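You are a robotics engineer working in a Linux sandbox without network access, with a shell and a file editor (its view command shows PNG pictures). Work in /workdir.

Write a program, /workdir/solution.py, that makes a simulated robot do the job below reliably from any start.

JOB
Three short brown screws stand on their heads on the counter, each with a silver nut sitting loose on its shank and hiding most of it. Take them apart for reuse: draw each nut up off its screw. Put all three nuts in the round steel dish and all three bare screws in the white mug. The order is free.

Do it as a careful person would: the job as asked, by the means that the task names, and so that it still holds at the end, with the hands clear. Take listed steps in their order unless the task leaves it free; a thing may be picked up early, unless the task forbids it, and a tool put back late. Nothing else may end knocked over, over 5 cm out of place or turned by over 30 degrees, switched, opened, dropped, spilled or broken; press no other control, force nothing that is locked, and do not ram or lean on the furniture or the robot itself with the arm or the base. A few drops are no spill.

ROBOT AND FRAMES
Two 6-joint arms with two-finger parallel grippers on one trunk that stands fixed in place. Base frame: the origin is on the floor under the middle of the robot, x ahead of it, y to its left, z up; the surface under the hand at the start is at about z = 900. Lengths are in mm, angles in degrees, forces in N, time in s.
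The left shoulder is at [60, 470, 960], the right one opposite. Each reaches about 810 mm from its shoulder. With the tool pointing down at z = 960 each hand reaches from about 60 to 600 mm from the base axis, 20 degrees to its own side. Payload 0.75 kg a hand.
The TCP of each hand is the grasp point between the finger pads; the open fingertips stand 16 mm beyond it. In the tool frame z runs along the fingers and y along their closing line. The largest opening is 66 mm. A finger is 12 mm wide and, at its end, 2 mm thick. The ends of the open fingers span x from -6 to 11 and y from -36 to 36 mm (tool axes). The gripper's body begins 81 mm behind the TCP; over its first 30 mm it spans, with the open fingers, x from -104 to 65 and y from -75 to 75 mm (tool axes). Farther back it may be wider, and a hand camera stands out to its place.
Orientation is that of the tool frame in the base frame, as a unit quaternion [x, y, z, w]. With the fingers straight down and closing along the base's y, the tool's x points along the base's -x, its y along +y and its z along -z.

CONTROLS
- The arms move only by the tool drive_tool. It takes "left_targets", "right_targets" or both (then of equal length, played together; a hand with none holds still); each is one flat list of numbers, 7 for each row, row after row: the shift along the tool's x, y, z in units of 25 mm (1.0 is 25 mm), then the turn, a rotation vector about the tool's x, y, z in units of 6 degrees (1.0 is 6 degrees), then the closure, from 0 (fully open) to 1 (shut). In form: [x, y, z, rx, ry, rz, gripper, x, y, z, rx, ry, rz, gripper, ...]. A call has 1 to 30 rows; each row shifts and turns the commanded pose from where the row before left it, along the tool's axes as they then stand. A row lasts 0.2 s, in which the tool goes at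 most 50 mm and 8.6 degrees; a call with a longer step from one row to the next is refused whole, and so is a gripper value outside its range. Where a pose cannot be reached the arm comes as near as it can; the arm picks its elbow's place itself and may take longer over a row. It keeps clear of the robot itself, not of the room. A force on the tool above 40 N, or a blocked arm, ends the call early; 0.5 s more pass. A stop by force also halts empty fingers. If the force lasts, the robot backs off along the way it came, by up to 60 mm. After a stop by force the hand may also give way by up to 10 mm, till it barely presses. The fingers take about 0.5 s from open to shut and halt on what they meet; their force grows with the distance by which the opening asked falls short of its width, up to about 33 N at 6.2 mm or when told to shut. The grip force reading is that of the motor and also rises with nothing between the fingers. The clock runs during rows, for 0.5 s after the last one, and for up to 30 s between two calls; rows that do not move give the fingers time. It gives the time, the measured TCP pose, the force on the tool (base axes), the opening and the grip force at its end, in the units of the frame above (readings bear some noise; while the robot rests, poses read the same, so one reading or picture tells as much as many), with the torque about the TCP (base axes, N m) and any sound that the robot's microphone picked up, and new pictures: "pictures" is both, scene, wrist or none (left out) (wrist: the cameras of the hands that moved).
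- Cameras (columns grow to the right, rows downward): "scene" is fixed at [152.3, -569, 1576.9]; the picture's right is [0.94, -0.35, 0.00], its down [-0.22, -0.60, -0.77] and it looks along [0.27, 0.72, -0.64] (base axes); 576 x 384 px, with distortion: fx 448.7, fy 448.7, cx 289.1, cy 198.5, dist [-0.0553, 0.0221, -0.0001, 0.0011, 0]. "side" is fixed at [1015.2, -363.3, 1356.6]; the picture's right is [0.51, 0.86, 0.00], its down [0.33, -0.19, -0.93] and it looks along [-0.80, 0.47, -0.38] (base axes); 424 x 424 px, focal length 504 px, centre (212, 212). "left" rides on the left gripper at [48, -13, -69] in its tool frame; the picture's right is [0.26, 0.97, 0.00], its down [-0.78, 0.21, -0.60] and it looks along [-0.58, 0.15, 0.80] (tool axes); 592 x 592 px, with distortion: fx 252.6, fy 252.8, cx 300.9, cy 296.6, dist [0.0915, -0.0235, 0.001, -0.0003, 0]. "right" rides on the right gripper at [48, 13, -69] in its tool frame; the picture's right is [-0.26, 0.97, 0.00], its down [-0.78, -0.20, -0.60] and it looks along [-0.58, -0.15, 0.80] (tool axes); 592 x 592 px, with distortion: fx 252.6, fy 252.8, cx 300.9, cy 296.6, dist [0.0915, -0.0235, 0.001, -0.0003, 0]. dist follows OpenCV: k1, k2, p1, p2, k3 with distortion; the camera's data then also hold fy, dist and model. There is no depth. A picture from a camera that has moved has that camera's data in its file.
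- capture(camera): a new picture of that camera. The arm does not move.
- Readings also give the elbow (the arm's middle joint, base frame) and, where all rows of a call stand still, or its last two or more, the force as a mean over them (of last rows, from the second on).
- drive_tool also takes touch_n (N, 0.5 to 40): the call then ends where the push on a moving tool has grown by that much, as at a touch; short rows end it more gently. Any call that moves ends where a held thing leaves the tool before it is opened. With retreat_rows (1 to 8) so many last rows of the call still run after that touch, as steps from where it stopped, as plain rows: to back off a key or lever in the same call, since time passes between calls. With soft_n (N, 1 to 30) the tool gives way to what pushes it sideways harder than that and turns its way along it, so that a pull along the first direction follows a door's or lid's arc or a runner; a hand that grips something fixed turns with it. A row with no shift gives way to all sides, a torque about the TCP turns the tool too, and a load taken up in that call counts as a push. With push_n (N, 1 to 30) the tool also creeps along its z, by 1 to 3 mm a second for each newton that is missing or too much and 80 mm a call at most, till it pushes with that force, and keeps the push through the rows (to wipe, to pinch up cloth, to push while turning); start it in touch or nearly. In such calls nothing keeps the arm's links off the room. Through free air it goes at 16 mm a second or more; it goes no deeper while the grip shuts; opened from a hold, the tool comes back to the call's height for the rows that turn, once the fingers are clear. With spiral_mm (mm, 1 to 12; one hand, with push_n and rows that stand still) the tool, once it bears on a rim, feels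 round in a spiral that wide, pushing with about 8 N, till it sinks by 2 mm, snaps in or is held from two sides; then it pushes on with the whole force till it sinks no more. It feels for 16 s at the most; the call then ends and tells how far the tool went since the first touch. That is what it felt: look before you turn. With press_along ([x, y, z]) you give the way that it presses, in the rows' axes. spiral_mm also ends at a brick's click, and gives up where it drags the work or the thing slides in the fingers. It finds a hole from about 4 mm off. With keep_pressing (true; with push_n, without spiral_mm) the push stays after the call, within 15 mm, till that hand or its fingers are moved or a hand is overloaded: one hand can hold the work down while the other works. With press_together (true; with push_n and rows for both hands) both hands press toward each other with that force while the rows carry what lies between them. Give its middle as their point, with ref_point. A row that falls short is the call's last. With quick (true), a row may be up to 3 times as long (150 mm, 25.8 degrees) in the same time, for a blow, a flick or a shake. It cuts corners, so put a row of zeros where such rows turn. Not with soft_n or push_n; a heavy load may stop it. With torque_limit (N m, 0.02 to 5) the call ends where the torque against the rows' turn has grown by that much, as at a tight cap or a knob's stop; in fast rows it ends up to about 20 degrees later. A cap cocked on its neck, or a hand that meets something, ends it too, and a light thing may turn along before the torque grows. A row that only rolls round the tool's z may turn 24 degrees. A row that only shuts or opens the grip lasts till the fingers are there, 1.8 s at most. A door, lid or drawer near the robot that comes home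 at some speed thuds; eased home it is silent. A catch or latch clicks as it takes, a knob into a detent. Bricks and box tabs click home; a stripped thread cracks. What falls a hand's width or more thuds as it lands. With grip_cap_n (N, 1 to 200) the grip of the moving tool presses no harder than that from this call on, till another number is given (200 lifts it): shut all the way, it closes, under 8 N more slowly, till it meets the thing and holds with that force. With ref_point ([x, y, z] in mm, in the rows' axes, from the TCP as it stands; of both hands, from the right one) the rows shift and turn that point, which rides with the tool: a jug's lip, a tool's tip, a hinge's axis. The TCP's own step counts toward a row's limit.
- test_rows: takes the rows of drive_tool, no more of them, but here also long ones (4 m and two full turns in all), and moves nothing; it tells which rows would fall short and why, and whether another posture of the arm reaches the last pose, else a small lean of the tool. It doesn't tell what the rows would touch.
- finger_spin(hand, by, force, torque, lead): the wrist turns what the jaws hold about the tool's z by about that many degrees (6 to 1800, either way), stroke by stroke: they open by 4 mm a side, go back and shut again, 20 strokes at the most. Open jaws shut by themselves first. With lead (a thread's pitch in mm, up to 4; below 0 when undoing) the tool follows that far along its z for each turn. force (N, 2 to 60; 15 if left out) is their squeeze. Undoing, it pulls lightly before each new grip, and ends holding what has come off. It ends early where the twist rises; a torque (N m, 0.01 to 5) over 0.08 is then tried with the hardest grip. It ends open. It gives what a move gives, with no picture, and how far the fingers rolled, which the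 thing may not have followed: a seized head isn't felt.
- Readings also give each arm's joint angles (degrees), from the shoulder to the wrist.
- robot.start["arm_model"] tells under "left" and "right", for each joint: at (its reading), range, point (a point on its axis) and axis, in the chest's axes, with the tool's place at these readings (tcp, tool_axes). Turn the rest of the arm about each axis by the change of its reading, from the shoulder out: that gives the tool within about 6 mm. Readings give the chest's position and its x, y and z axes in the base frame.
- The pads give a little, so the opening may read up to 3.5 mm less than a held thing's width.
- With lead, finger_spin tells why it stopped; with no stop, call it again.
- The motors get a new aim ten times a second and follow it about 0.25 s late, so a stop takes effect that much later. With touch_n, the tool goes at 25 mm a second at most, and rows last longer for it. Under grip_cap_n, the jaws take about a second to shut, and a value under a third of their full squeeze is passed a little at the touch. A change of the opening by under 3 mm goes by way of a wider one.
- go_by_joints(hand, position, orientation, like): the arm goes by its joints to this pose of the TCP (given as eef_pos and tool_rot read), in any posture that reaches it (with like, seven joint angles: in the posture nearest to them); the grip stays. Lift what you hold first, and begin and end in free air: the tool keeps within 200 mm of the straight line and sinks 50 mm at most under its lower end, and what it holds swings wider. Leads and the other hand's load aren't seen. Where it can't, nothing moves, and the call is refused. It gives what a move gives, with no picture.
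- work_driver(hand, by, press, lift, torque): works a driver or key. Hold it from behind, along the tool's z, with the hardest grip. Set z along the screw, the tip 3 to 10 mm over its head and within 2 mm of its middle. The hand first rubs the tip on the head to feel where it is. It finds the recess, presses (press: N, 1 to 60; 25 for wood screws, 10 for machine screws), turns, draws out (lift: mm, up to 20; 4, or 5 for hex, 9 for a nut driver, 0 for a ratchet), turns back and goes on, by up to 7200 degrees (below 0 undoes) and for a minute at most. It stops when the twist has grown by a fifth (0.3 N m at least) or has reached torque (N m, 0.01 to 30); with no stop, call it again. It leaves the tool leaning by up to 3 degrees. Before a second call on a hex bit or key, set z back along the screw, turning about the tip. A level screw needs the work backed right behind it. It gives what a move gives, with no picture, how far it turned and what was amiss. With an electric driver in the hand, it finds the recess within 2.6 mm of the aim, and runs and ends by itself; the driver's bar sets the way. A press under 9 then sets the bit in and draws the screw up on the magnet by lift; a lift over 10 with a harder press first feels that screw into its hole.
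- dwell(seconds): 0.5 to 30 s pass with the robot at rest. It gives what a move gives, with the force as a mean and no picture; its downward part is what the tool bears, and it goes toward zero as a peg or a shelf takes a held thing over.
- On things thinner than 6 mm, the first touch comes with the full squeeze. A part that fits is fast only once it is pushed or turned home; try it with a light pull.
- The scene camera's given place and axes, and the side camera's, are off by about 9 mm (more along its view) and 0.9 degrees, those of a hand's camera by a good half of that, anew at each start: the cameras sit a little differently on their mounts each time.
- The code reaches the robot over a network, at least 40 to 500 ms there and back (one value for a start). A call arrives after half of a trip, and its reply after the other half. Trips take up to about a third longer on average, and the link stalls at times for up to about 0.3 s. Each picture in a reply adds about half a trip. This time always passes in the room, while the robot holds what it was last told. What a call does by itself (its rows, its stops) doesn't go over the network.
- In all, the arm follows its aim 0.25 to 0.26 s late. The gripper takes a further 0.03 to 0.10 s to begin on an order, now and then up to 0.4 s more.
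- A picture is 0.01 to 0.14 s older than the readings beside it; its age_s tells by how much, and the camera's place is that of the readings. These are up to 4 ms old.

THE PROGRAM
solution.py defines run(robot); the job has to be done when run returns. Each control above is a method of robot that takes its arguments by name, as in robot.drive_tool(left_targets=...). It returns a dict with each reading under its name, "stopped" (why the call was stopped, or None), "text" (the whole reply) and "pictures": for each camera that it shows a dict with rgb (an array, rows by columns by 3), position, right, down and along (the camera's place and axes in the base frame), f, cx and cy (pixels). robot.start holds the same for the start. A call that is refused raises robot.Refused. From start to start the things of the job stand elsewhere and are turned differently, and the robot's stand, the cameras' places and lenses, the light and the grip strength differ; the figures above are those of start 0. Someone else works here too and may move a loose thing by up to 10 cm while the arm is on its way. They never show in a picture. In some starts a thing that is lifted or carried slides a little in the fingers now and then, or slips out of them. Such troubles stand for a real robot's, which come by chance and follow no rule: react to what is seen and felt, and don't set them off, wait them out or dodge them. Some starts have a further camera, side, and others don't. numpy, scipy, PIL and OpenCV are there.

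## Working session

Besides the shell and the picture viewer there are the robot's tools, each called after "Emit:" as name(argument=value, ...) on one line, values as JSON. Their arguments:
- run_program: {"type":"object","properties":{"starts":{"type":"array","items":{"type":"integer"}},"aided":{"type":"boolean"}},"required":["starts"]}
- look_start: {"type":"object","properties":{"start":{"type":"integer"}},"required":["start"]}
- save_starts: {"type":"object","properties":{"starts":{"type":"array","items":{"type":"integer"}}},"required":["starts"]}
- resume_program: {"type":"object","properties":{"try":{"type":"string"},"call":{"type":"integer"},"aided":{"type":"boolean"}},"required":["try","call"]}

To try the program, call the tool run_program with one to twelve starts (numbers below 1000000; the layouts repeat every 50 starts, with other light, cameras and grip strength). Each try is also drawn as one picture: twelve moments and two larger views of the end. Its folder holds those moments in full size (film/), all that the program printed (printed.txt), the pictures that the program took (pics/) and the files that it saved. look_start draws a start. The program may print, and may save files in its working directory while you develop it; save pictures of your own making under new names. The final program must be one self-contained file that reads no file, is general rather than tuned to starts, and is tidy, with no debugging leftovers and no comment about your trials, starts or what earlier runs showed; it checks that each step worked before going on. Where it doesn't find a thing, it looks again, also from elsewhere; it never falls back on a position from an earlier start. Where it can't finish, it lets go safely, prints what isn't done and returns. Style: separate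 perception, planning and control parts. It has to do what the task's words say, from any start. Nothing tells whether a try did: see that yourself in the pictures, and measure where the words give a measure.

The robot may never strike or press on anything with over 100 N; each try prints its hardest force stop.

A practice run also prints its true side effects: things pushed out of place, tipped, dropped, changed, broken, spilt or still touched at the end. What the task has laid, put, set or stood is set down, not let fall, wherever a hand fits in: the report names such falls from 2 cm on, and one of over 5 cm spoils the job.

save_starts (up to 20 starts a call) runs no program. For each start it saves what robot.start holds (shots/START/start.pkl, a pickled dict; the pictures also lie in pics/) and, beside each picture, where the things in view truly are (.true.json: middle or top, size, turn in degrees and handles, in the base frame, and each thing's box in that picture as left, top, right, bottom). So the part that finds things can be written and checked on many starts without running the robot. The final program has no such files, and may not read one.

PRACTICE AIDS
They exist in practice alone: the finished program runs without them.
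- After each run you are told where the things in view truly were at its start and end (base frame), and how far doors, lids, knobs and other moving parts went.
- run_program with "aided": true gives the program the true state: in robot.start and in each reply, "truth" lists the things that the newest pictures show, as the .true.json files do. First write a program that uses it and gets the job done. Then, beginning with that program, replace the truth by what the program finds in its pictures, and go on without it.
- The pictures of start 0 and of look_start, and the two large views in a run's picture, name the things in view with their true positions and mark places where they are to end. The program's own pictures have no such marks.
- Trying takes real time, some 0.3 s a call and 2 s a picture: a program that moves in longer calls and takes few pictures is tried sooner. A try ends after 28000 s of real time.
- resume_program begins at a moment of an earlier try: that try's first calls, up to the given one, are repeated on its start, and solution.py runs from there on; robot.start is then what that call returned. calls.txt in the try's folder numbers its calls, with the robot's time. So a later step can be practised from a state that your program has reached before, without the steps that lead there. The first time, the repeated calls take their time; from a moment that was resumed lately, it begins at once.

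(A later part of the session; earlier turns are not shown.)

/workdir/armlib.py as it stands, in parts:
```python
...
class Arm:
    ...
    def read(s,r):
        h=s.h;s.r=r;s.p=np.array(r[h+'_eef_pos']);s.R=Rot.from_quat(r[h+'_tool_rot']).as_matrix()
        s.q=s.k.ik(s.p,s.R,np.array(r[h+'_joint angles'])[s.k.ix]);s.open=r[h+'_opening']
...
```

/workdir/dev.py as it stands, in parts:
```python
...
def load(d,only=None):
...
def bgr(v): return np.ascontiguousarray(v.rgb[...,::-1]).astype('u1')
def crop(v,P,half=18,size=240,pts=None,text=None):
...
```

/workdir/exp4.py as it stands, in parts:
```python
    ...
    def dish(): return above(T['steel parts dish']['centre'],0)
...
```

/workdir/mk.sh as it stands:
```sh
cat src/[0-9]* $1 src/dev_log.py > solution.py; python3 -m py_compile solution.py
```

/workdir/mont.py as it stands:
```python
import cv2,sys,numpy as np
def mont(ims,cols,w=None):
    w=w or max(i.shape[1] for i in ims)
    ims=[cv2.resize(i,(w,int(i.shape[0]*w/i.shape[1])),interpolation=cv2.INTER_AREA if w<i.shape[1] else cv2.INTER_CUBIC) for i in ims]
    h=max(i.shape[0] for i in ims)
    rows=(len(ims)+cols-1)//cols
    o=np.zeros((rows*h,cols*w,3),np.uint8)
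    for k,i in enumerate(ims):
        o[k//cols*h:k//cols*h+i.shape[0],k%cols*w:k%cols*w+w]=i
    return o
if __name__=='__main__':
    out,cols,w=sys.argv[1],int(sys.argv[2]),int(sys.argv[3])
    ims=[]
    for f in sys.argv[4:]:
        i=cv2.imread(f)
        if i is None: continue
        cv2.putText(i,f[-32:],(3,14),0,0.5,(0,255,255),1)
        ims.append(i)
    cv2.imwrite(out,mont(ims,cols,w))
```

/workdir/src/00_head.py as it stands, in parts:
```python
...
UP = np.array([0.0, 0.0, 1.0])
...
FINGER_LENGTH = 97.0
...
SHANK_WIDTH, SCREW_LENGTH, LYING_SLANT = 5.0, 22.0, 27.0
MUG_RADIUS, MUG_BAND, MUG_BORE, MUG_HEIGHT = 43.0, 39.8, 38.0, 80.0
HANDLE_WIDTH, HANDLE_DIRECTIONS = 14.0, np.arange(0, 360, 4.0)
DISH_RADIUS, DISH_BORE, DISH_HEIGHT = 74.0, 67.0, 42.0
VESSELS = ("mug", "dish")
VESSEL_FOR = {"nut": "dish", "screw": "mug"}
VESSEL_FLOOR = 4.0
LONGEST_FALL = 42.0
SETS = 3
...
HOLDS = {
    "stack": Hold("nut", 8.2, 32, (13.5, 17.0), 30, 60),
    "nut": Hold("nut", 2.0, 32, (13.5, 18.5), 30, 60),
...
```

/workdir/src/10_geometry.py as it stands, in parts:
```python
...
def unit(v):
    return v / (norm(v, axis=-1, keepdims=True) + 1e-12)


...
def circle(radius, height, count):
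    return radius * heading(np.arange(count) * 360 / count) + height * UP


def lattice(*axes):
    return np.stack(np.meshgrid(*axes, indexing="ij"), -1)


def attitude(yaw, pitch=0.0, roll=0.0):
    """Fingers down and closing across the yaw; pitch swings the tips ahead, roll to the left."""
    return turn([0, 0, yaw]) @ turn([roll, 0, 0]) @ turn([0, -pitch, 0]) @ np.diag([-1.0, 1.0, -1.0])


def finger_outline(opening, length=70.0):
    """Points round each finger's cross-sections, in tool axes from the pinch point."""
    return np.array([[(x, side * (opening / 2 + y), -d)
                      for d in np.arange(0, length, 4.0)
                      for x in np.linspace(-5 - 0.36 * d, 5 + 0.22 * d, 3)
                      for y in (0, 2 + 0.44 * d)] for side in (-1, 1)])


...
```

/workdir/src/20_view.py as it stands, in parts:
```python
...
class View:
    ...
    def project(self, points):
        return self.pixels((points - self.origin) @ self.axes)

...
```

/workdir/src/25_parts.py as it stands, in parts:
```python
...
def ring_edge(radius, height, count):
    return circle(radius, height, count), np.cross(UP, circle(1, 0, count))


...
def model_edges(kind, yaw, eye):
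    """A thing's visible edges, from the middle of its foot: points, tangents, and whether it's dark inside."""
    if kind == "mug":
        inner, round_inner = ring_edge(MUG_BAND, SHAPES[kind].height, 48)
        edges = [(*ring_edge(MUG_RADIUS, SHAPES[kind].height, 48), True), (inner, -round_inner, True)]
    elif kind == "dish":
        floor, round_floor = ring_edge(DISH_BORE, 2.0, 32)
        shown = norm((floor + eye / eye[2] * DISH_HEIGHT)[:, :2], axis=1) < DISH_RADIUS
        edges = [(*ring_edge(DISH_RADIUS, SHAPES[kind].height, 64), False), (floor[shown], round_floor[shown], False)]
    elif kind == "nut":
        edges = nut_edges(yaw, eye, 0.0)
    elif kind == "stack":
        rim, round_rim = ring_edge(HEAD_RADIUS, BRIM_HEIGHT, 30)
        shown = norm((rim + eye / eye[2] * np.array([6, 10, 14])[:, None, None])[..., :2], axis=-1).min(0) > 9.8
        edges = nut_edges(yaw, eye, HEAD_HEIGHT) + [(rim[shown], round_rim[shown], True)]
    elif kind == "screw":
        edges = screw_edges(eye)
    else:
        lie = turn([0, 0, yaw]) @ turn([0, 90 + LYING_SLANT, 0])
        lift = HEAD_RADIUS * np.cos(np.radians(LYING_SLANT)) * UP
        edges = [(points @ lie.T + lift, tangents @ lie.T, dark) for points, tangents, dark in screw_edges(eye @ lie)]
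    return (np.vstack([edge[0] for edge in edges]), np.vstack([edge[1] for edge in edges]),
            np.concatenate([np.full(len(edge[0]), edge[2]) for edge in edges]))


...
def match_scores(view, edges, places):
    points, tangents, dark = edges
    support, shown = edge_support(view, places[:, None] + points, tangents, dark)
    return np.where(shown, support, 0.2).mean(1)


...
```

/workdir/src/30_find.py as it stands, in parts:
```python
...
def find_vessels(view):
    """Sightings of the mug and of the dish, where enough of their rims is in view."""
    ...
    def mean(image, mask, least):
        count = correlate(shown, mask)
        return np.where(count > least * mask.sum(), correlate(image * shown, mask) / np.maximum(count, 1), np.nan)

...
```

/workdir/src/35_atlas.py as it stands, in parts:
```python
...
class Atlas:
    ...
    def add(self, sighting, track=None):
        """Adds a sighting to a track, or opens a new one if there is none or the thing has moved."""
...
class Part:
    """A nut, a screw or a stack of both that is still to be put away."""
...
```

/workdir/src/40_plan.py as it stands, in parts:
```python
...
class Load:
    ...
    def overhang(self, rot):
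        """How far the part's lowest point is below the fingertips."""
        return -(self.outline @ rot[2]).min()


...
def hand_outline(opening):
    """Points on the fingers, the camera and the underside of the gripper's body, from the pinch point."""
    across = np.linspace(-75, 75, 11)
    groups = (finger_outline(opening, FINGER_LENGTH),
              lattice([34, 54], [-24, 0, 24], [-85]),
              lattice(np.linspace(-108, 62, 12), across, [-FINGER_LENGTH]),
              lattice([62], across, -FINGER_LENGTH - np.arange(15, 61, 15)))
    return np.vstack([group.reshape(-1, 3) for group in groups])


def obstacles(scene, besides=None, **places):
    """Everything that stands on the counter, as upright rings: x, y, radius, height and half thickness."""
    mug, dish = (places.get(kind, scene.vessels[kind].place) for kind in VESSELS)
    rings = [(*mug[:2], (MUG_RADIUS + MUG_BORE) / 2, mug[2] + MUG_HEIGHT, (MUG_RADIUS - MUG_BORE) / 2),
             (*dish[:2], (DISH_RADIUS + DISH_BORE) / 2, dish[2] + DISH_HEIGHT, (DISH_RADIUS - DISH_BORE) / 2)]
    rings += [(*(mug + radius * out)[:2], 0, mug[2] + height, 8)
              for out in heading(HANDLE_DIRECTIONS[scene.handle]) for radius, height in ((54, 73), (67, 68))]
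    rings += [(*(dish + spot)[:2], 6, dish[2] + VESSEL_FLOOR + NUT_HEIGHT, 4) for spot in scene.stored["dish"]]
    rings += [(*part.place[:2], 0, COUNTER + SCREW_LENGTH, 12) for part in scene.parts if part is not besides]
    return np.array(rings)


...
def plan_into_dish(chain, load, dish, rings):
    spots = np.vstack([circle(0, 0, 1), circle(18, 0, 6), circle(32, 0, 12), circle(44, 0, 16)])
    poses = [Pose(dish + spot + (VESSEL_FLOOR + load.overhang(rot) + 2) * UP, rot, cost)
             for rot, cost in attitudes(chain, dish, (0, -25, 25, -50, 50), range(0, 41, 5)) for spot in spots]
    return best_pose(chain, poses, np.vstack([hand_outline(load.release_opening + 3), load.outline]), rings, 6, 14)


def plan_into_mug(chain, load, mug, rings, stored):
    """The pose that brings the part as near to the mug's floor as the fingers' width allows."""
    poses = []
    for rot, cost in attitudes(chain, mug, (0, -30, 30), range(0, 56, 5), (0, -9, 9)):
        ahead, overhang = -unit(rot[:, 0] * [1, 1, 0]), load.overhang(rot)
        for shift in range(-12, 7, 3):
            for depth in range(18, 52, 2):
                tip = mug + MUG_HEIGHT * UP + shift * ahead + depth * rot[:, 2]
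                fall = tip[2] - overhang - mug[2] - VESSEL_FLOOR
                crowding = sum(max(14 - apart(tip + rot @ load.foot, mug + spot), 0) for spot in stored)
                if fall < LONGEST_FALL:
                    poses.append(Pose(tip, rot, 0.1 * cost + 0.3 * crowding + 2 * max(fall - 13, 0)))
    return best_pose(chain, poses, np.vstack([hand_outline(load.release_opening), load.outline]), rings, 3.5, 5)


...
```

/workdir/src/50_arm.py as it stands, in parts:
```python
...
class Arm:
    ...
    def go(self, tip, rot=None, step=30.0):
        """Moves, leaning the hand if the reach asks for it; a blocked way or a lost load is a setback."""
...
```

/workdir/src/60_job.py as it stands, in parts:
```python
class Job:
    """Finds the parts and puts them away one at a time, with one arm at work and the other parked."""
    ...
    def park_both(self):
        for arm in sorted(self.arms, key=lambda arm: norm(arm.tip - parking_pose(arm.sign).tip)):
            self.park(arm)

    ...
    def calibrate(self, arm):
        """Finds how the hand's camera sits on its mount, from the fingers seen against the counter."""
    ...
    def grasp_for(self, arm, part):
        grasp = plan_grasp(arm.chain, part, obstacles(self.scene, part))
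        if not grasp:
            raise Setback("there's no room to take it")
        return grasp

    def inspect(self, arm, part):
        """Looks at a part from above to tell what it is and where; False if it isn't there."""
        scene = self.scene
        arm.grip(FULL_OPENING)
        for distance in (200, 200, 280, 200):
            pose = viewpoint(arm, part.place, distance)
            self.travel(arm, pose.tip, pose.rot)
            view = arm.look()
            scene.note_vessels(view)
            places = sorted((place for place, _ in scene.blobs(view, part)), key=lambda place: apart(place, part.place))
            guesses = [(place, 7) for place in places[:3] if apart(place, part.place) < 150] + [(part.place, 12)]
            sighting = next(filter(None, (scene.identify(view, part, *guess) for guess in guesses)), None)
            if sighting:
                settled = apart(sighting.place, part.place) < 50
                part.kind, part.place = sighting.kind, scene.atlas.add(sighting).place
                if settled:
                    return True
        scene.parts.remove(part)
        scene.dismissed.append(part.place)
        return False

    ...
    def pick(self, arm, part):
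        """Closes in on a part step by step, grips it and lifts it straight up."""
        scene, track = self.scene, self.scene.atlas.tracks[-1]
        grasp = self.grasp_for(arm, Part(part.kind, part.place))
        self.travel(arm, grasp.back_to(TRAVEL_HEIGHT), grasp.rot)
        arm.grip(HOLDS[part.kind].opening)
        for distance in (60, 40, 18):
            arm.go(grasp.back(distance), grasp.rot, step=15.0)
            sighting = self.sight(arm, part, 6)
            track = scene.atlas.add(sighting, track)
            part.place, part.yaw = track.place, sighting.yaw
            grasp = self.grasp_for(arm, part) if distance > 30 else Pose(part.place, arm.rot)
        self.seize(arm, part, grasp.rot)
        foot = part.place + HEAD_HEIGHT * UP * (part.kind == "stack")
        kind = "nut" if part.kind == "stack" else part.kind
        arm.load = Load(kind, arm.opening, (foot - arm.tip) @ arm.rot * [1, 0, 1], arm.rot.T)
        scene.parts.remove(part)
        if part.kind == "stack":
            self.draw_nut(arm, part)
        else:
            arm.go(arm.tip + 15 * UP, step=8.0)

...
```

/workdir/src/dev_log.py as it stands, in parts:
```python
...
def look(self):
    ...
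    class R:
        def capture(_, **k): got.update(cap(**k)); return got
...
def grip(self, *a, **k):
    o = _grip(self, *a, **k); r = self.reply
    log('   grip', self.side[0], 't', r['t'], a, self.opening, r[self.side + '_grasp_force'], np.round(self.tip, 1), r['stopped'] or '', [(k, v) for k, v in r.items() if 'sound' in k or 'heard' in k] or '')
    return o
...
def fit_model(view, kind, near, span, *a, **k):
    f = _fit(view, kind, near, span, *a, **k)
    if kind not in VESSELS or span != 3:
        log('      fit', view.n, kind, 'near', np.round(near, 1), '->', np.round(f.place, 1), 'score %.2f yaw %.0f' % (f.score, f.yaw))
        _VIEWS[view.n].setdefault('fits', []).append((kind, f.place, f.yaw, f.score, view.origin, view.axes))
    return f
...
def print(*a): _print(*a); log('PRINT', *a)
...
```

View /workdir/v/fits.png

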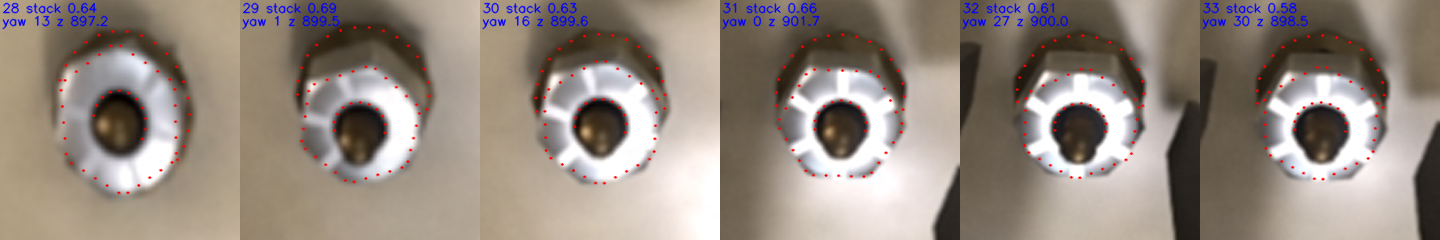

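```bash
cd /workdir; cat t14.py; grep SCENE -A3 runs/009_start5/log.txt | cut -c1-900
```

```text
from dev import *
import time,types,json
def layout(n):
    start=pickle.load(open(f'shots/{n}/start.pkl','rb'));T=sum((json.load(open(f))['things'] for f in glob.glob(f'shots/{n}/pics/*.true.json')),[])
    arms=[Arm(types.SimpleNamespace(start=start),s) for s in('left','right')];S=Scene(arms);D={t['name']:t for t in T};m=D['enamel mug']
    S.vessels=dict(mug=Track(above(m['centre']-16*heading(m['yaw']),0)),dish=Track(above(D['steel parts dish']['centre'],0)))
    S.handle=abs(wrap(HANDLE_DIRECTIONS-m['yaw']))<14
    N=sorted({tuple(t['centre']) for t in T if t['name']=='nut'});S.parts=[Part('stack',above(c,0),0.) for c in N]
    S.edge=max(c[0] for c in N)-224+13
    return arms,S
def sh(p): return '   --   ' if p is None else '%2.0f/%3.0f'%(np.degrees(np.arccos(-p.rot[2,2]*.999999)),p.cost)
if __name__=='__main__':
  for n in range(20):
    try:arms,S=layout(n)
    except KeyError as e:print(n,e);continue
    L,R=[a.chain for a in arms];t0=time.time()
    g=[sh(plan_grasp(L if p.place[1]>0 else R,p,obstacles(S,p))) for p in S.parts];t1=time.time()
    nut,scr=usual_load('nut'),usual_load('screw')
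    m=[plan_storing(c,scr,S) for c in(L,R)];t2=time.time();d=[plan_storing(c,nut,S) for c in(L,R)];t3=time.time()
    r=[plan_relay(L,R,scr,S),plan_relay(R,L,nut,S)]
    print('%2d'%n,'mug',S.vessels['mug'].place[:2].round(),'dish',S.vessels['dish'].place[:2],'G',*g,'| mug',*map(sh,m),m[1] and 'fall %.0f'%(m[1].tip[2]-scr.overhang(m[1].rot)-904),'| dish',*map(sh,d),'| relay',*[sh(x)+str(x and x.tip[:2].round()) for x in r],'t %.1f %.1f %.1f %.1f'%(t1-t0,t2-t1,t3-t2,time.time()-t3))
SCENE [Part(kind='stack', place=array([505.21, 249.83, 900.  ]), yaw=None, setbacks=0), Part(kind='stack', place=array([ 532.8, -174.4,  900. ]), yaw=None, setbacks=0), Part(kind='stack', place=array([ 405.84, -164.2 ,  900.  ]), yaw=None, setbacks=0)] 334.0 [  0.   4.   8.  12.  20.  24.  28.  32.  36.  40.  44.  48.  52.  56.  60.  64.  68.  72.  76.  80.  84.  88.  92.  96. 100. 104. 308. 312. 316. 320. 324. 328. 332.]
> put_away . Part(kind='stack', place=array([ 405.84, -164.2 ,  900.  ]), yaw=None, setbacks=0)
  = plan_storing . . . -> None cpu 0.1
  = plan_storing . . . -> Pose([440.2 134.1 907.9] yaw -41 tilt 0 cost 0) cpu 0.0
```

View /workdir/runs/009_start5/film.png

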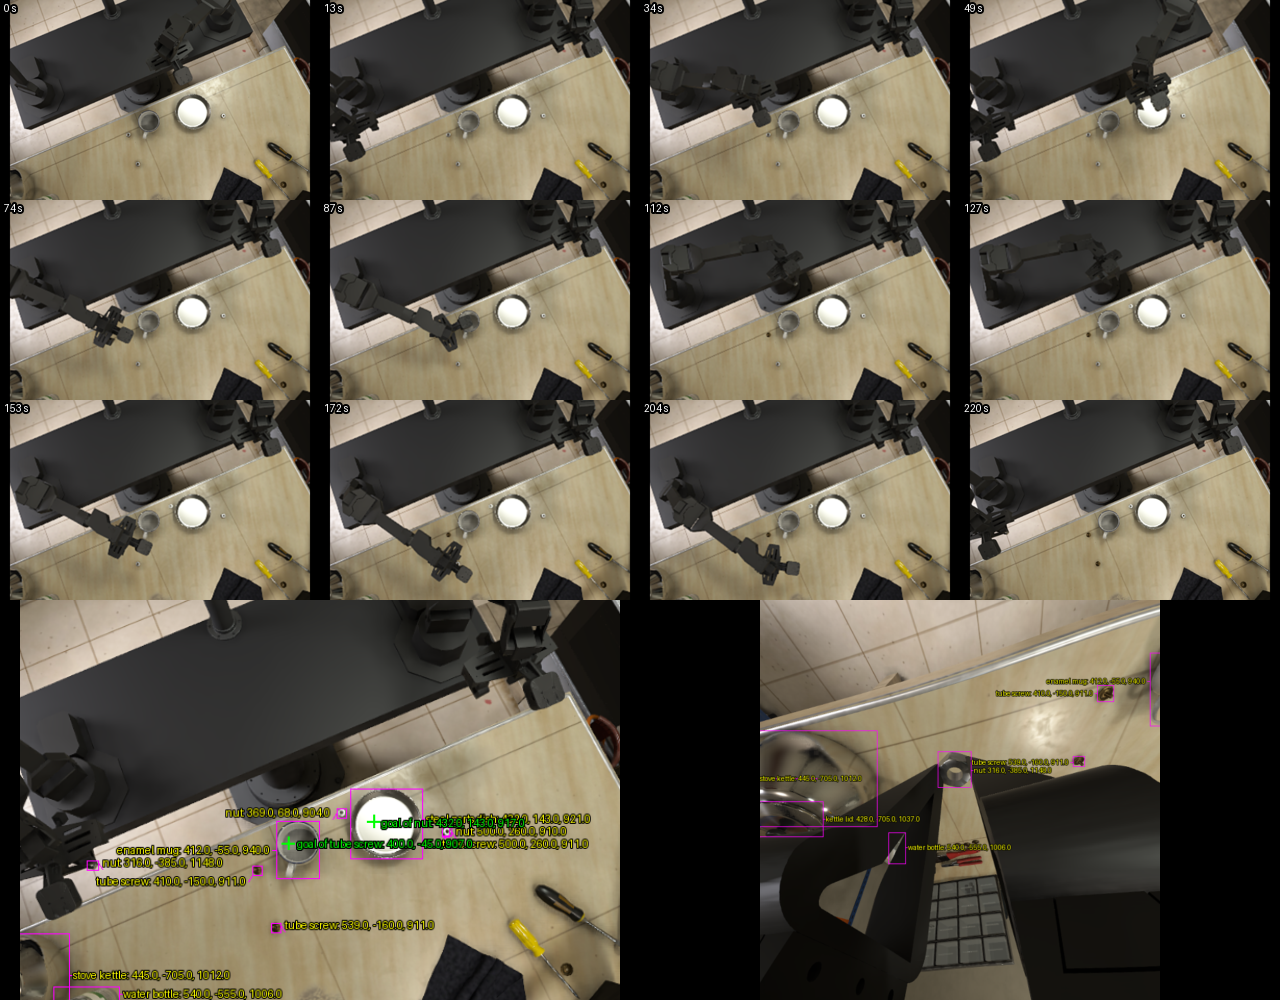

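```bash
cd /workdir; cat > exp5.py <<'E'
def run(robot):
    import pickle
    job = Job(robot); L, R = job.arms
    job.park_both()
    for a in job.arms: job.calibrate(a)
    job.park_both()
    out = []
    R.grip(32)
    # left camera looks at the right hand from the side
    L.go(np.array([330, 190, 1120.]), attitude(-90, 35))
    L.go(np.array([330, 130, 1140.]), attitude(-90, 60))
    for yaw in (0, 45, 90, 135, 170):
        R.go(np.array([330, -130, 1060.]), attitude(yaw, 0))
        v = L.look(); p = {c: robot.capture(camera=c)['pictures'][c] for c in ('scene', 'side')}
        out.append((v.n, R.tip, R.rot, p))
    pickle.dump(out, open('hand.pkl', 'wb'))
    R.go(R.tip, attitude(60))
E
sh mk.sh exp5.py
```

```text
(no output)
```

Emit:
run_program(starts=[0], aided=true)

```text
start 0: the program ran to its end; ended at 46 s after 32 calls; force stops 0; side effects: none; picture: runs/010_start0/film.png
truly, at the start (base frame, mm): nut middle [490.0, -210.0, 910.0], turned -90.0 degrees; steel parts dish middle [504.0, 87.0, 921.0], turned -76.0 degrees; tube screw middle [490.0, -210.0, 911.0], turned -90.0 degrees; enamel mug middle [424.0, -82.0, 940.0], turned -25.0 degrees; nut middle [360.0, -200.0, 910.0], turned -90.0 degrees; tube screw middle [360.0, -200.0, 911.0], turned -90.0 degrees; nut middle [450.0, 210.0, 910.0], turned -90.0 degrees; tube screw middle [450.0, 210.0, 911.0], turned -90.0 degrees
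truly, at the end (base frame, mm): nut middle [490.0, -210.0, 910.0], turned -90.0 degrees; steel parts dish middle [504.0, 87.0, 921.0], turned -76.0 degrees; tube screw middle [490.0, -210.0, 911.0], turned -90.0 degrees; enamel mug middle [424.0, -82.0, 940.0], turned -25.0 degrees; nut middle [360.0, -200.0, 910.0], turned -90.0 degrees; tube screw middle [360.0, -200.0, 911.0], turned -90.0 degrees; nut middle [450.0, 210.0, 910.0], turned -90.0 degrees
```

```bash
cd /workdir; cat > t16.py <<'E'
from dev import *
start,V,M=load('runs/010_start0');H=pickle.load(open('runs/010_start0/hand.pkl','rb'))
ims=[]
for n,tip,rot,p in H:
    v=V[n];im=np.clip(255*(bgr(v)/255.)**0.55,0,255).astype('u1')
    if n in(H[0][0],H[4][0]): g=lattice(np.arange(-120,81,20),[0],np.arange(0,-201,-20.))
    elif n==H[2][0]: g=lattice([0],np.arange(-80,81,20),np.arange(0,-201,-20.))
    else: g=hand_outline(32)
    g=g.reshape(-1,3)
    for q,l in zip(v.project(tip+g@rot.T),g): cv2.circle(im,(int(q[0]),int(q[1])),1,(0,255,0) if l[2]==-100 or (l[0]==0 and l[1]==0) else (0,0,255),-1)
    ims.append(cv2.resize(im[60:420,120:480],None,fx=1.8,fy=1.8))
ims.append(ims[0]*0)
cv2.imwrite('v/hand.png',np.vstack([np.hstack(ims[:3]),np.hstack(ims[3:])]))
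E
python3 t16.py
```

```text
(no output)
```

View /workdir/v/hand.png

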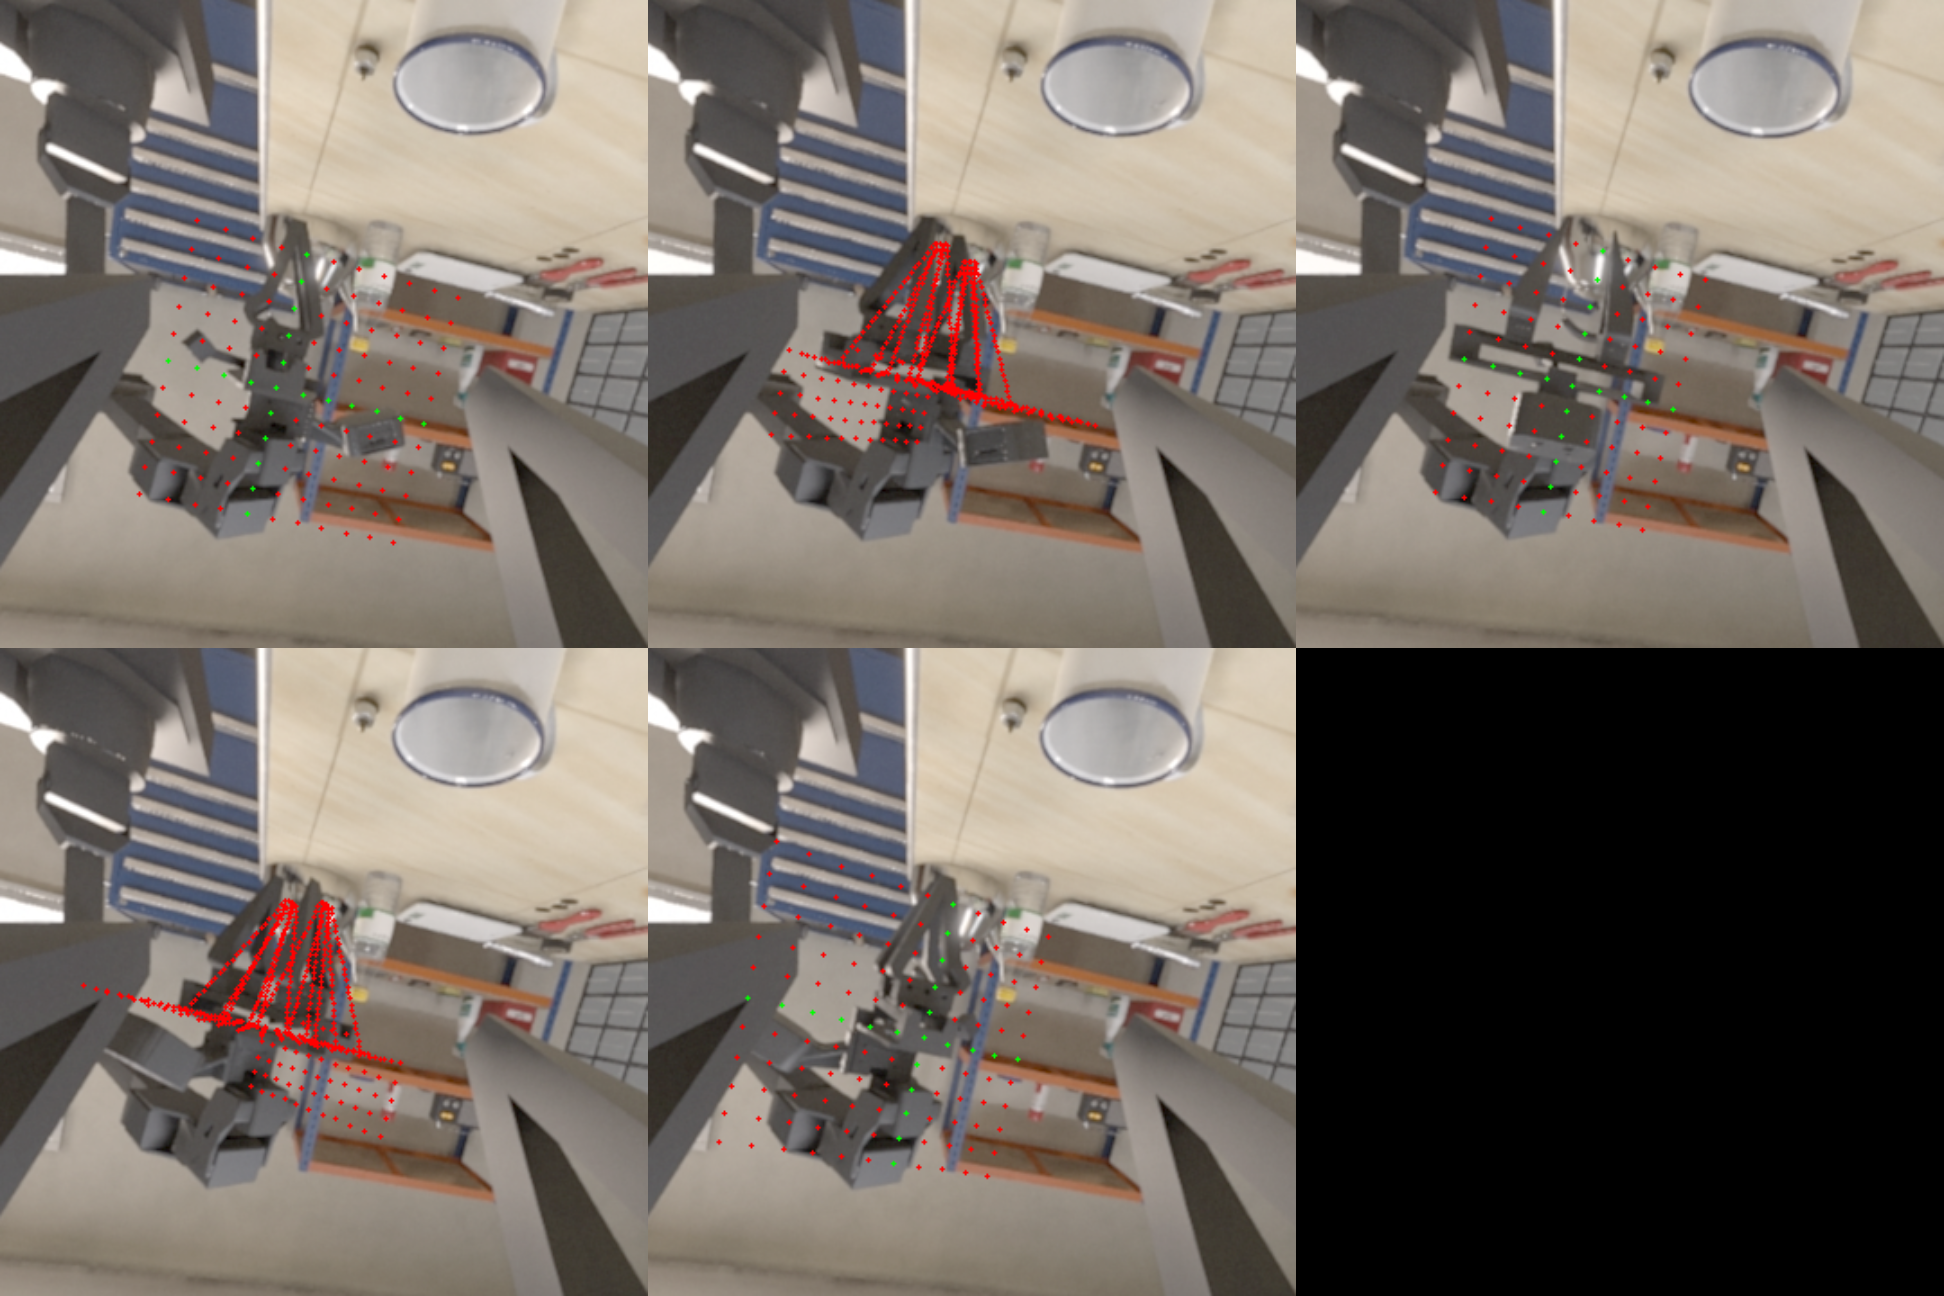

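```bash
cd /workdir; cat > t17.py <<'E'
from dev import *
start,V,M=load('runs/009_start0',[8,17,24,25,49,68])
ims=[]
for v in V:
    f=fit_model(v,'dish',np.array([506,83,900.]),12)
    pts=f.place+np.vstack([circle(74,41,48),circle(60,14,32)])
    ims.append(crop(v,f.place+30*UP,95,520,pts,'%d %.2f %s'%(v.n,f.score,f.place.round(1))))
cv2.imwrite('v/dish.png',np.vstack([np.hstack(ims[:3]),np.hstack(ims[3:])]))
E
python3 t17.py
```

```text
(no output)
```

View /workdir/v/dish.png

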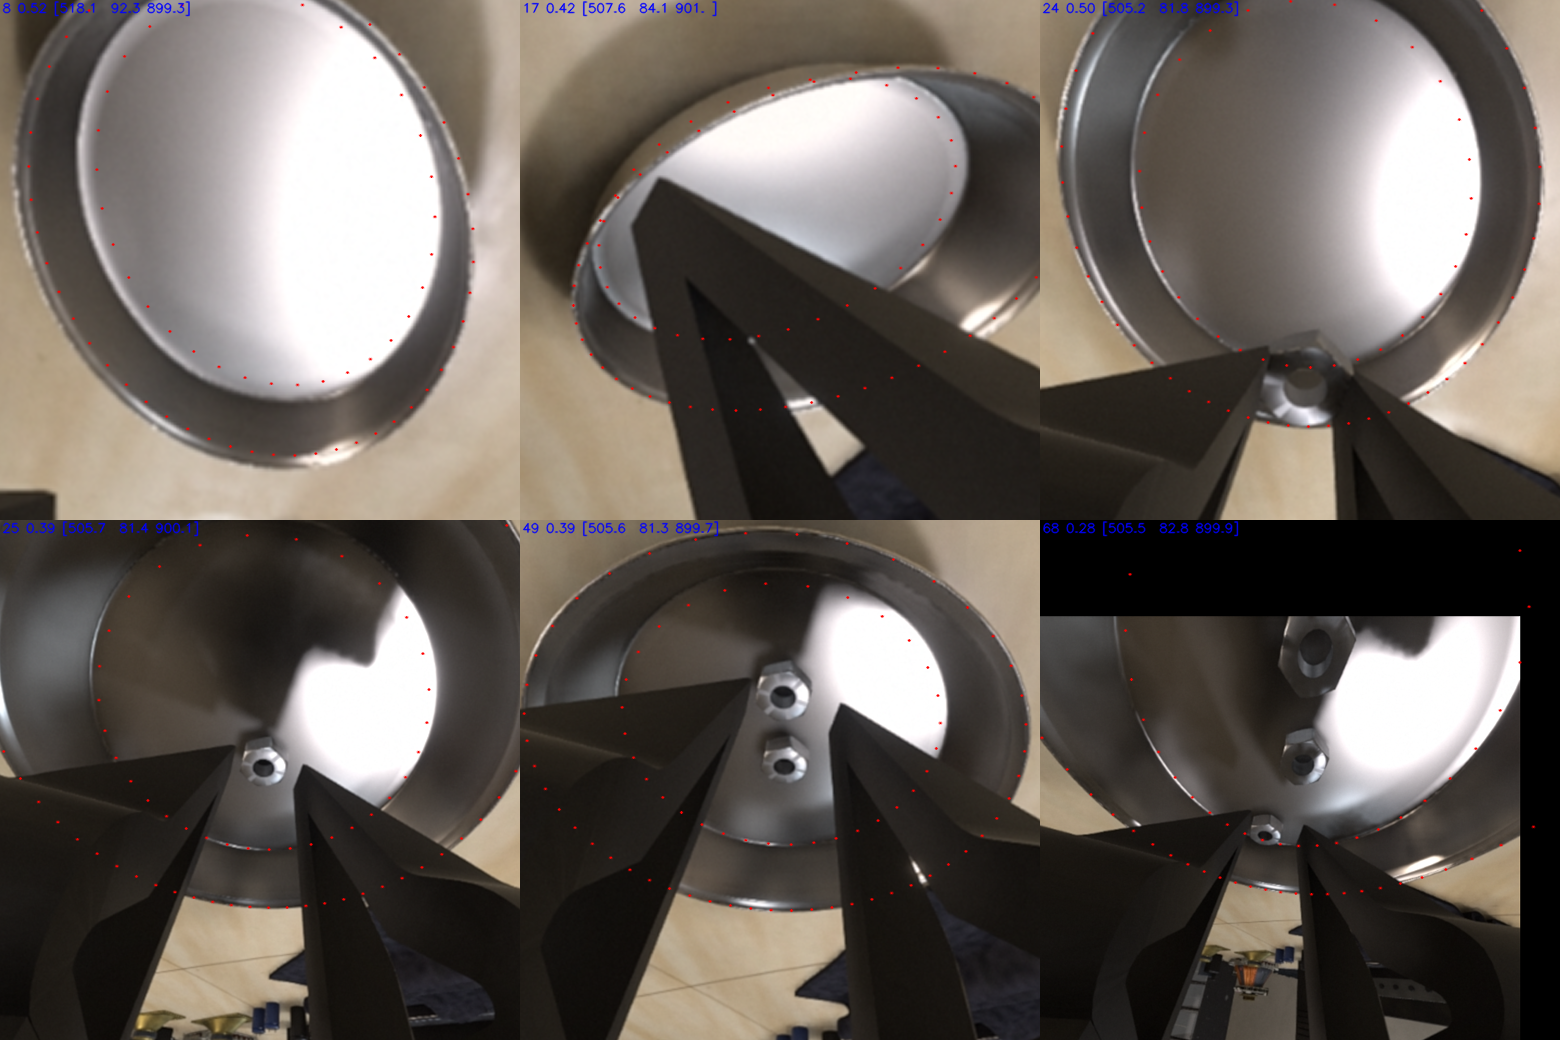

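```bash
cd /workdir; cat t10.py | head -40; cat > t18.py <<'E'
from dev import *
rows=[]
for d in ['runs/009_start0','runs/009_start5','runs/007_start1','runs/007_start10','runs/007_start12']:
    start,V,M=load(d,lambda r:r['side']=='left' and r['tip'][2]>990 and r['tip'][1]<250)
    for v in V:
        for f in find_vessels(v):
            if f.kind=='dish' and norm(v.origin-f.place)<330: rows.append((v,f))
print(len(rows))
for z in (10,12,14,16,18):
    out=[]
    for r in range(58,67):
        s=[]
        for v,f in rows:
            eye=unit(v.origin-f.place);p,t=ring_edge(r,z,32);sh=norm((p+eye/eye[2]*(42-z))[:,:2],axis=1)<72
            s.append(match_scores(v,(p[sh],t[sh],np.zeros(sh.sum(),bool)),f.place[None])[0])
        out.append(np.mean(s))
    print(z,np.array(out))
print(np.array([f.place[2] for v,f in rows]))
E
python3 t18.py
```

```text
from t9 import *
from multiprocessing import Pool
def one(d):
    out=[]
    start,vs,_=load(d,lambda r:r['tip'][2]>990 and ('T' in r or '004' in d))
    N=np.array([t['centre'] for t in start['truth'] if t['name']=='nut'])
    for v in vs:
        T=truth(v,start);F=find_vessels(v);cov=np.zeros_like(v.clear)
        for f in F:
            cov+=vessel_cover(v,f.kind,f.place,3)
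            out.append(('ves',d,v.n,f.kind,f.score,f.share,f.place-T[f.kind],band_contrast(v,f.place) if f.kind=='mug' else None,f.place))
            if f.kind=='mug':out.append(('handle',d,v.n,bare_directions(v,f.place),T['myaw']))
        for p,c in find_blobs(v,cov):out.append(('blob',d,v.n,p,c,apart(N,p).min()))
        if v.tip[2]>1100:out.append(('edge',d,v.n,*find_counter_edge(v),N[:,0].max()-224,v.tip))
    return out
if __name__=='__main__':
    R=sum(Pool(2).map(one,sorted(glob.glob('runs/00[47]*'))),[]);pickle.dump(R,open('v/find.pkl','wb'))
22
10 [0.17 0.22 0.26 0.3  0.4  0.46 0.49 0.47 0.38]
12 [0.21 0.25 0.31 0.37 0.45 0.52 0.48 0.33 0.23]
14 [0.25 0.3  0.34 0.42 0.49 0.45 0.33 0.23 0.2 ]
16 [0.27 0.33 0.39 0.42 0.43 0.36 0.25 0.2  0.17]
18 [0.3  0.33 0.37 0.37 0.35 0.29 0.21 0.17 0.13]
[909.08 902.56 898.38 899.15 900.98 899.67 900.98 900.68 905.81 901.47 894.06 900.   902.67 901.39 906.77 899.42 901.56 901.58 901.59 898.43 899.57 899.93]
```

```bash
cd /workdir; cat t8.py | head -50; cat exp3.py | head -70
```

```text
from dev import *
ims=[]
for d in ['runs/007_start15','runs/007_start10','runs/007_start18']:
    _,vs,_=load(d,lambda r:r.get('tag') in('dish','mug','close','in'))
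    for side,tag,k,h,R in(('left','close','dish',41.5,90),('left','in','dish',41.5,90),('right','close','mug',78.5,90),('right','mug','mug',70,90)):
        v=[v for v in vs if v.side==side and v.tag==tag][0]
        G=v.T[k]+lattice(np.linspace(R,-R,360),np.linspace(R,-R,360),[h])[:,:,0]
        im=sample(v.rgb,v.project(G))[...,::-1].astype('u1').copy()
        for i in range(0,360,20):cv2.line(im,(i,0),(i,6),(0,0,255));cv2.line(im,(0,i),(6,i),(0,0,255))
        cv2.putText(im,str(np.round(v.origin-v.T[k])),(10,350),0,.5,(0,255,255),1)
        ims.append(im)
cv2.imwrite('v/a.png',mont(ims,4))
def run(robot):
    A={s:Arm(robot,s) for s in ('left','right')};at=Atlas(list(A.values()))
    N=[t['centre'] for t in robot.start['truth'] if t['name']=='nut']
    for s,g in (('left',1),('right',-1)):
        A[s].move(np.array([330,g*330,1130.]),attitude(0,8))
    for s,g in (('left',1),('right',-1)):
        a=A[s];v=a.look();a.mount=fit_mount(v,a.opening,*a.stated_mount)
        cs=[c for c in N if c[1]*g>0]
        if not cs:continue
        c=above(min(cs),0);R=attitude(-30)
        def see(kind,tr,near=None,span=4,add=True,tag=None):
            f=fit_part(a.look(),kind,tr.place if tr else near,span);_VIEWS[-1].update(kind=kind,near=f.place,tag=tag,F=a.reply[s+'_contact_force'])
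            if add:tr=at.add(f,tr)
            log(kind,tag,f.place,'%.2f %.0f'%(f.score,f.yaw),'track',tr.place,'rel',tr.place-a.tip,'fitrel',f.place-a.tip);return tr
        a.move(above(c,110),attitude(-g*30,10));tr=see('stack',None,c,20)
        a.move(tr.place+70*UP,R);see('stack',tr);a.grip(40)
        for h in (45,25):a.move(tr.place+h*UP,R,step=10);see('stack',tr)
        for h in (17,12,8,5,2,0,-2,-4,-6,-8,-4,-1,2,5,8,12,17,25,35,45,60,45,35,25,17):
            a.move(tr.place+h*UP,R,step=3 if h<20 else 6);see('stack',tr,add=False,tag='z%d'%h)
        for h in (0,2,4,6,8):
            a.move(tr.place+(h+10)*UP,R,step=5);see('stack',tr)
            a.move(tr.place+h*UP,R,step=3);see('stack',tr,add=False,tag='pre%d'%h);a.grip(0);a.look();a.grip(34)
        a.move(a.tip+90*UP);a.grip(66)
        a.move(np.array([330,g*330,1130.]),attitude(0,8))
```

```bash
cd /workdir; python3 - <<'E'
import re
def sub(f,a,b,n=1):
    s=open(f).read(); assert a in s,(f,a); open(f,'w').write(s.replace(a,b))
sub('src/00_head.py','DISH_RADIUS, DISH_BORE, DISH_HEIGHT = 74.0, 67.0, 42.0','DISH_RADIUS, DISH_BORE, DISH_HEIGHT, DISH_FLOOR = 74.0, 62.3, 42.0, 14.0')
sub('src/00_head.py','MUG_RADIUS, MUG_BAND, MUG_BORE, MUG_HEIGHT = 43.0, 39.8, 38.0, 80.0','MUG_RADIUS, MUG_BAND, MUG_BORE, MUG_HEIGHT, MUG_FLOOR = 43.0, 39.8, 38.0, 80.0, 4.0')
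sub('src/00_head.py','VESSEL_FLOOR = 4.0\n','')
sub('src/00_head.py','(13.5, 17.0), 30, 60','(13.5, 18.3), 30, 60')
sub('src/25_parts.py','''ring_edge(DISH_BORE, 2.0, 32)
        shown = norm((floor + eye / eye[2] * DISH_HEIGHT)[:, :2], axis=1) < DISH_RADIUS''','''ring_edge(DISH_BORE, DISH_FLOOR, 32)
        shown = norm((floor + eye / eye[2] * (DISH_HEIGHT - DISH_FLOOR))[:, :2], axis=1) < DISH_RADIUS''')
sub('src/40_plan.py','dish[2] + VESSEL_FLOOR','dish[2] + DISH_FLOOR')
sub('src/40_plan.py','(VESSEL_FLOOR + load','(DISH_FLOOR + load')
sub('src/40_plan.py','''        ahead, overhang = -unit(rot[:, 0] * [1, 1, 0]), load.overhang(rot)
''','''        ahead = -unit(rot[:, 0] * [1, 1, 0])
''')
sub('src/40_plan.py','fall = tip[2] - overhang - mug[2] - VESSEL_FLOOR','fall = tip[2] + rot[2] @ load.foot - mug[2] - MUG_FLOOR')
sub('src/40_plan.py','circle(32, 0, 12), circle(44, 0, 16)','circle(30, 0, 12), circle(41, 0, 16)')
sub('src/40_plan.py','''    across = np.linspace(-75, 75, 11)
    groups = (finger_outline(opening, FINGER_LENGTH),
              lattice([34, 54], [-24, 0, 24], [-85]),
              lattice(np.linspace(-108, 62, 12), across, [-FINGER_LENGTH]),
              lattice([62], across, -FINGER_LENGTH - np.arange(15, 61, 15)))
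    return np.vstack([group.reshape(-1, 3) for group in groups])
''','''    rail = lattice([-25, -10, 5, 20], np.linspace(-77, 77, 13), [-FINGER_LENGTH, -125])
    camera = lattice([34, 48, 62], np.linspace(-28, 28, 5), [-85, -105, -125])
    corners = lattice([41], [-52, 52], [-FINGER_LENGTH, -125])
    box = lattice(np.linspace(-108, -40, 5), np.linspace(-40, 40, 5), [-115])
    wrist = lattice([45], np.linspace(-40, 40, 5), np.arange(-140, -220, -15))
    return np.vstack([group.reshape(-1, 3) for group in (finger_outline(opening, 82), rail, camera, corners, box, wrist)])
''')
sub('src/40_plan.py','"""Points on the fingers, the camera and the underside of the gripper\'s body, from the pinch point."""','"""Points on the fingers and on the gripper\'s body, in tool axes from the pinch point."""')
sub('src/60_job.py','''        grasp = self.grasp_for(arm, Part(part.kind, part.place))
''','''        grasp = self.grasp_for(arm, part)
''')
sub('src/60_job.py','''part.kind, part.place = sighting.kind, scene.atlas.add(sighting).place''','''part.kind, part.place, part.yaw = sighting.kind, scene.atlas.add(sighting).place, sighting.yaw''')
E
cat > sub.py <<'E'
def sub(f,a,b):
    f='/workdir/src/'+f;s=open(f).read(); assert s.count(a)==1,(f,a,s.count(a)); open(f,'w').write(s.replace(a,b))
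E
python3 t14.py; sh mk.sh
```

```text
 0 mug [409. -75.] dish [504.  87.] G  0/  1  0/  0  0/  0 | mug 30/ 46  0/  6 fall 15 | dish  5/  5    --    | relay  0/  8[346.  16.]  5/ 14[346.  16.] t 0.0 0.3 0.0 0.4
 1 mug [512. -76.] dish [522.  90.] G  0/  2  0/  0  4/ 11 | mug    --    20/ 16 fall 15 | dish  5/  9    --    | relay  0/  4[346.   0.]  0/  4[346.   0.] t 0.0 0.2 0.0 0.1
 2 mug [ 377. -118.] dish [353.  73.] G  0/  2  0/  1  0/  1 | mug 35/ 61  0/  6 fall 15 | dish  0/  0 10/ 14 | relay  5/  9[312. -32.]  0/ 13[280. -32.] t 0.0 0.4 0.0 0.5
 3 mug [359. -42.] dish [370. 125.] G  0/  5  0/  0  0/  1 | mug 15/ 12  0/  6 fall 15 | dish  0/  0 25/ 27 | relay 35/ 53[506. -48.] 25/ 60[522. -16.] t 0.0 0.2 0.0 3.0
 4 mug [430.   8.] dish [584.  56.] G  0/  1  0/  0  0/  0 | mug 15/ 12 20/ 16 fall 15 | dish 30/ 30    --    | relay 20/ 42[364. -80.]  0/ 50[396. -96.] t 0.0 0.1 0.0 1.7
 5 mug [400. -45.] dish [432. 143.] G  0/  6  0/  1  8/  8 | mug 20/ 27  0/  6 fall 15 | dish  0/  0    --    | relay  0/ 51[364.  48.] 25/ 75[364.  64.] t 0.0 0.2 0.0 2.5
 6 mug [425. -77.] dish [306. 120.] G  0/  3  0/  0  4/ 10 | mug 35/ 55  0/  6 fall 15 | dish  0/  0 20/ 20 | relay  0/  0[312. -16.]  0/  0[312. -16.] t 0.0 0.4 0.0 0.1
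 7 mug [395. -78.] dish [489.  98.] G  0/  1  4/  5  0/  0 | mug 30/ 45  0/  6 fall 15 | dish  0/  1    --    | relay  0/ 10[346.   0.] 10/ 14[346.  48.] t 0.0 0.4 0.0 0.5
 8 mug [ 533. -147.] dish [491.  31.] G  0/  1  0/  1  0/  0 | mug    --    10/  8 fall 14 | dish 15/ 15 25/ 28 | relay  0/  4[346.   0.]  0/  4[346.   0.] t 0.0 0.2 0.0 0.1
 9 mug [469. -75.] dish [379.  94.] G  0/  1  0/  0  0/  0 | mug    --    10/  8 fall 14 | dish  0/  0 20/ 20 | relay 10/ 10[362. -32.]  0/ 12[346. -32.] t 0.0 0.3 0.0 0.2
10 mug [356. -81.] dish [525.  52.] G  0/  1  0/  1  0/  0 | mug 25/ 30  0/  6 fall 15 | dish 15/ 15 40/ 41 | relay  0/ 14[362.  48.] 15/ 16[362.  64.] t 0.0 0.2 0.0 0.8
11 mug [ 438. -111.] dish [487.  85.] G  0/  1  0/  0  0/  0 | mug    --     0/  6 fall 15 | dish  0/  1 40/ 42 | relay  0/  4[346.   0.]  0/  4[346.   0.] t 0.0 0.2 0.0 0.1
12 mug [ 423. -148.] dish [309.   3.] G  0/  1  0/  1  0/  3 | mug    --     0/  6 fall 15 | dish  0/  0  0/  0 | relay  0/ 25[424.  64.] 25/ 27[328. 128.] t 0.0 0.2 0.0 1.7
13 mug [464. -83.] dish [517.  74.] G  0/  1  0/  0  0/  0 | mug    --     5/  7 fall 14 | dish 10/ 10    --    | relay  0/  4[346.   0.]  0/  4[346.   0.] t 0.0 0.3 0.0 0.1
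14 mug [ 536. -133.] dish [398.  32.] G  0/  1  0/  1  0/  0 | mug    --    15/ 12 fall 14 | dish  0/  0 10/ 10 | relay 20/ 24[346. -96.]  0/ 26[346. -96.] t 0.0 0.2 0.0 0.3
15 mug [435. -63.] dish [401. 132.] G  0/  3  0/  0  0/  6 | mug 30/ 50  5/  7 fall 14 | dish  0/  0 40/ 41 | relay  0/  0[312. -16.]  0/  0[312.  16.] t 0.0 0.4 0.0 0.2
16 mug [482. -70.] dish [452. 135.] G  0/  2  0/  1  0/  7 | mug    --    15/ 12 fall 14 | dish  0/  0    --    | relay  0/  4[346.   0.]  0/  4[346.   0.] t 0.0 0.3 0.0 0.1
17 mug [ 563. -123.] dish [416.  76.] G  0/  1  0/  0  0/ 10 | mug    --    20/ 20 fall 17 | dish  0/  0 20/ 20 | relay 20/ 22[412. -48.]  0/ 25[396. -64.] t 0.0 0.2 0.0 0.2
18 mug [ 392. -102.] dish [405.  86.] G  0/  2  0/  4  0/  1 | mug 35/ 55  0/  6 fall 15 | dish  0/  0 25/ 27 | relay  0/  0[312. -16.]  0/  0[312. -16.] t 0.0 0.4 0.0 0.1
19 mug [ 404. -138.] dish [394.  17.] G  0/  1  0/  1  0/  0 | mug    --     0/  6 fall 15 | dish  0/  0  5/  7 | relay 15/ 35[314. -80.]  0/ 48[314. -64.] t 0.0 0.2 0.0 1.3
```

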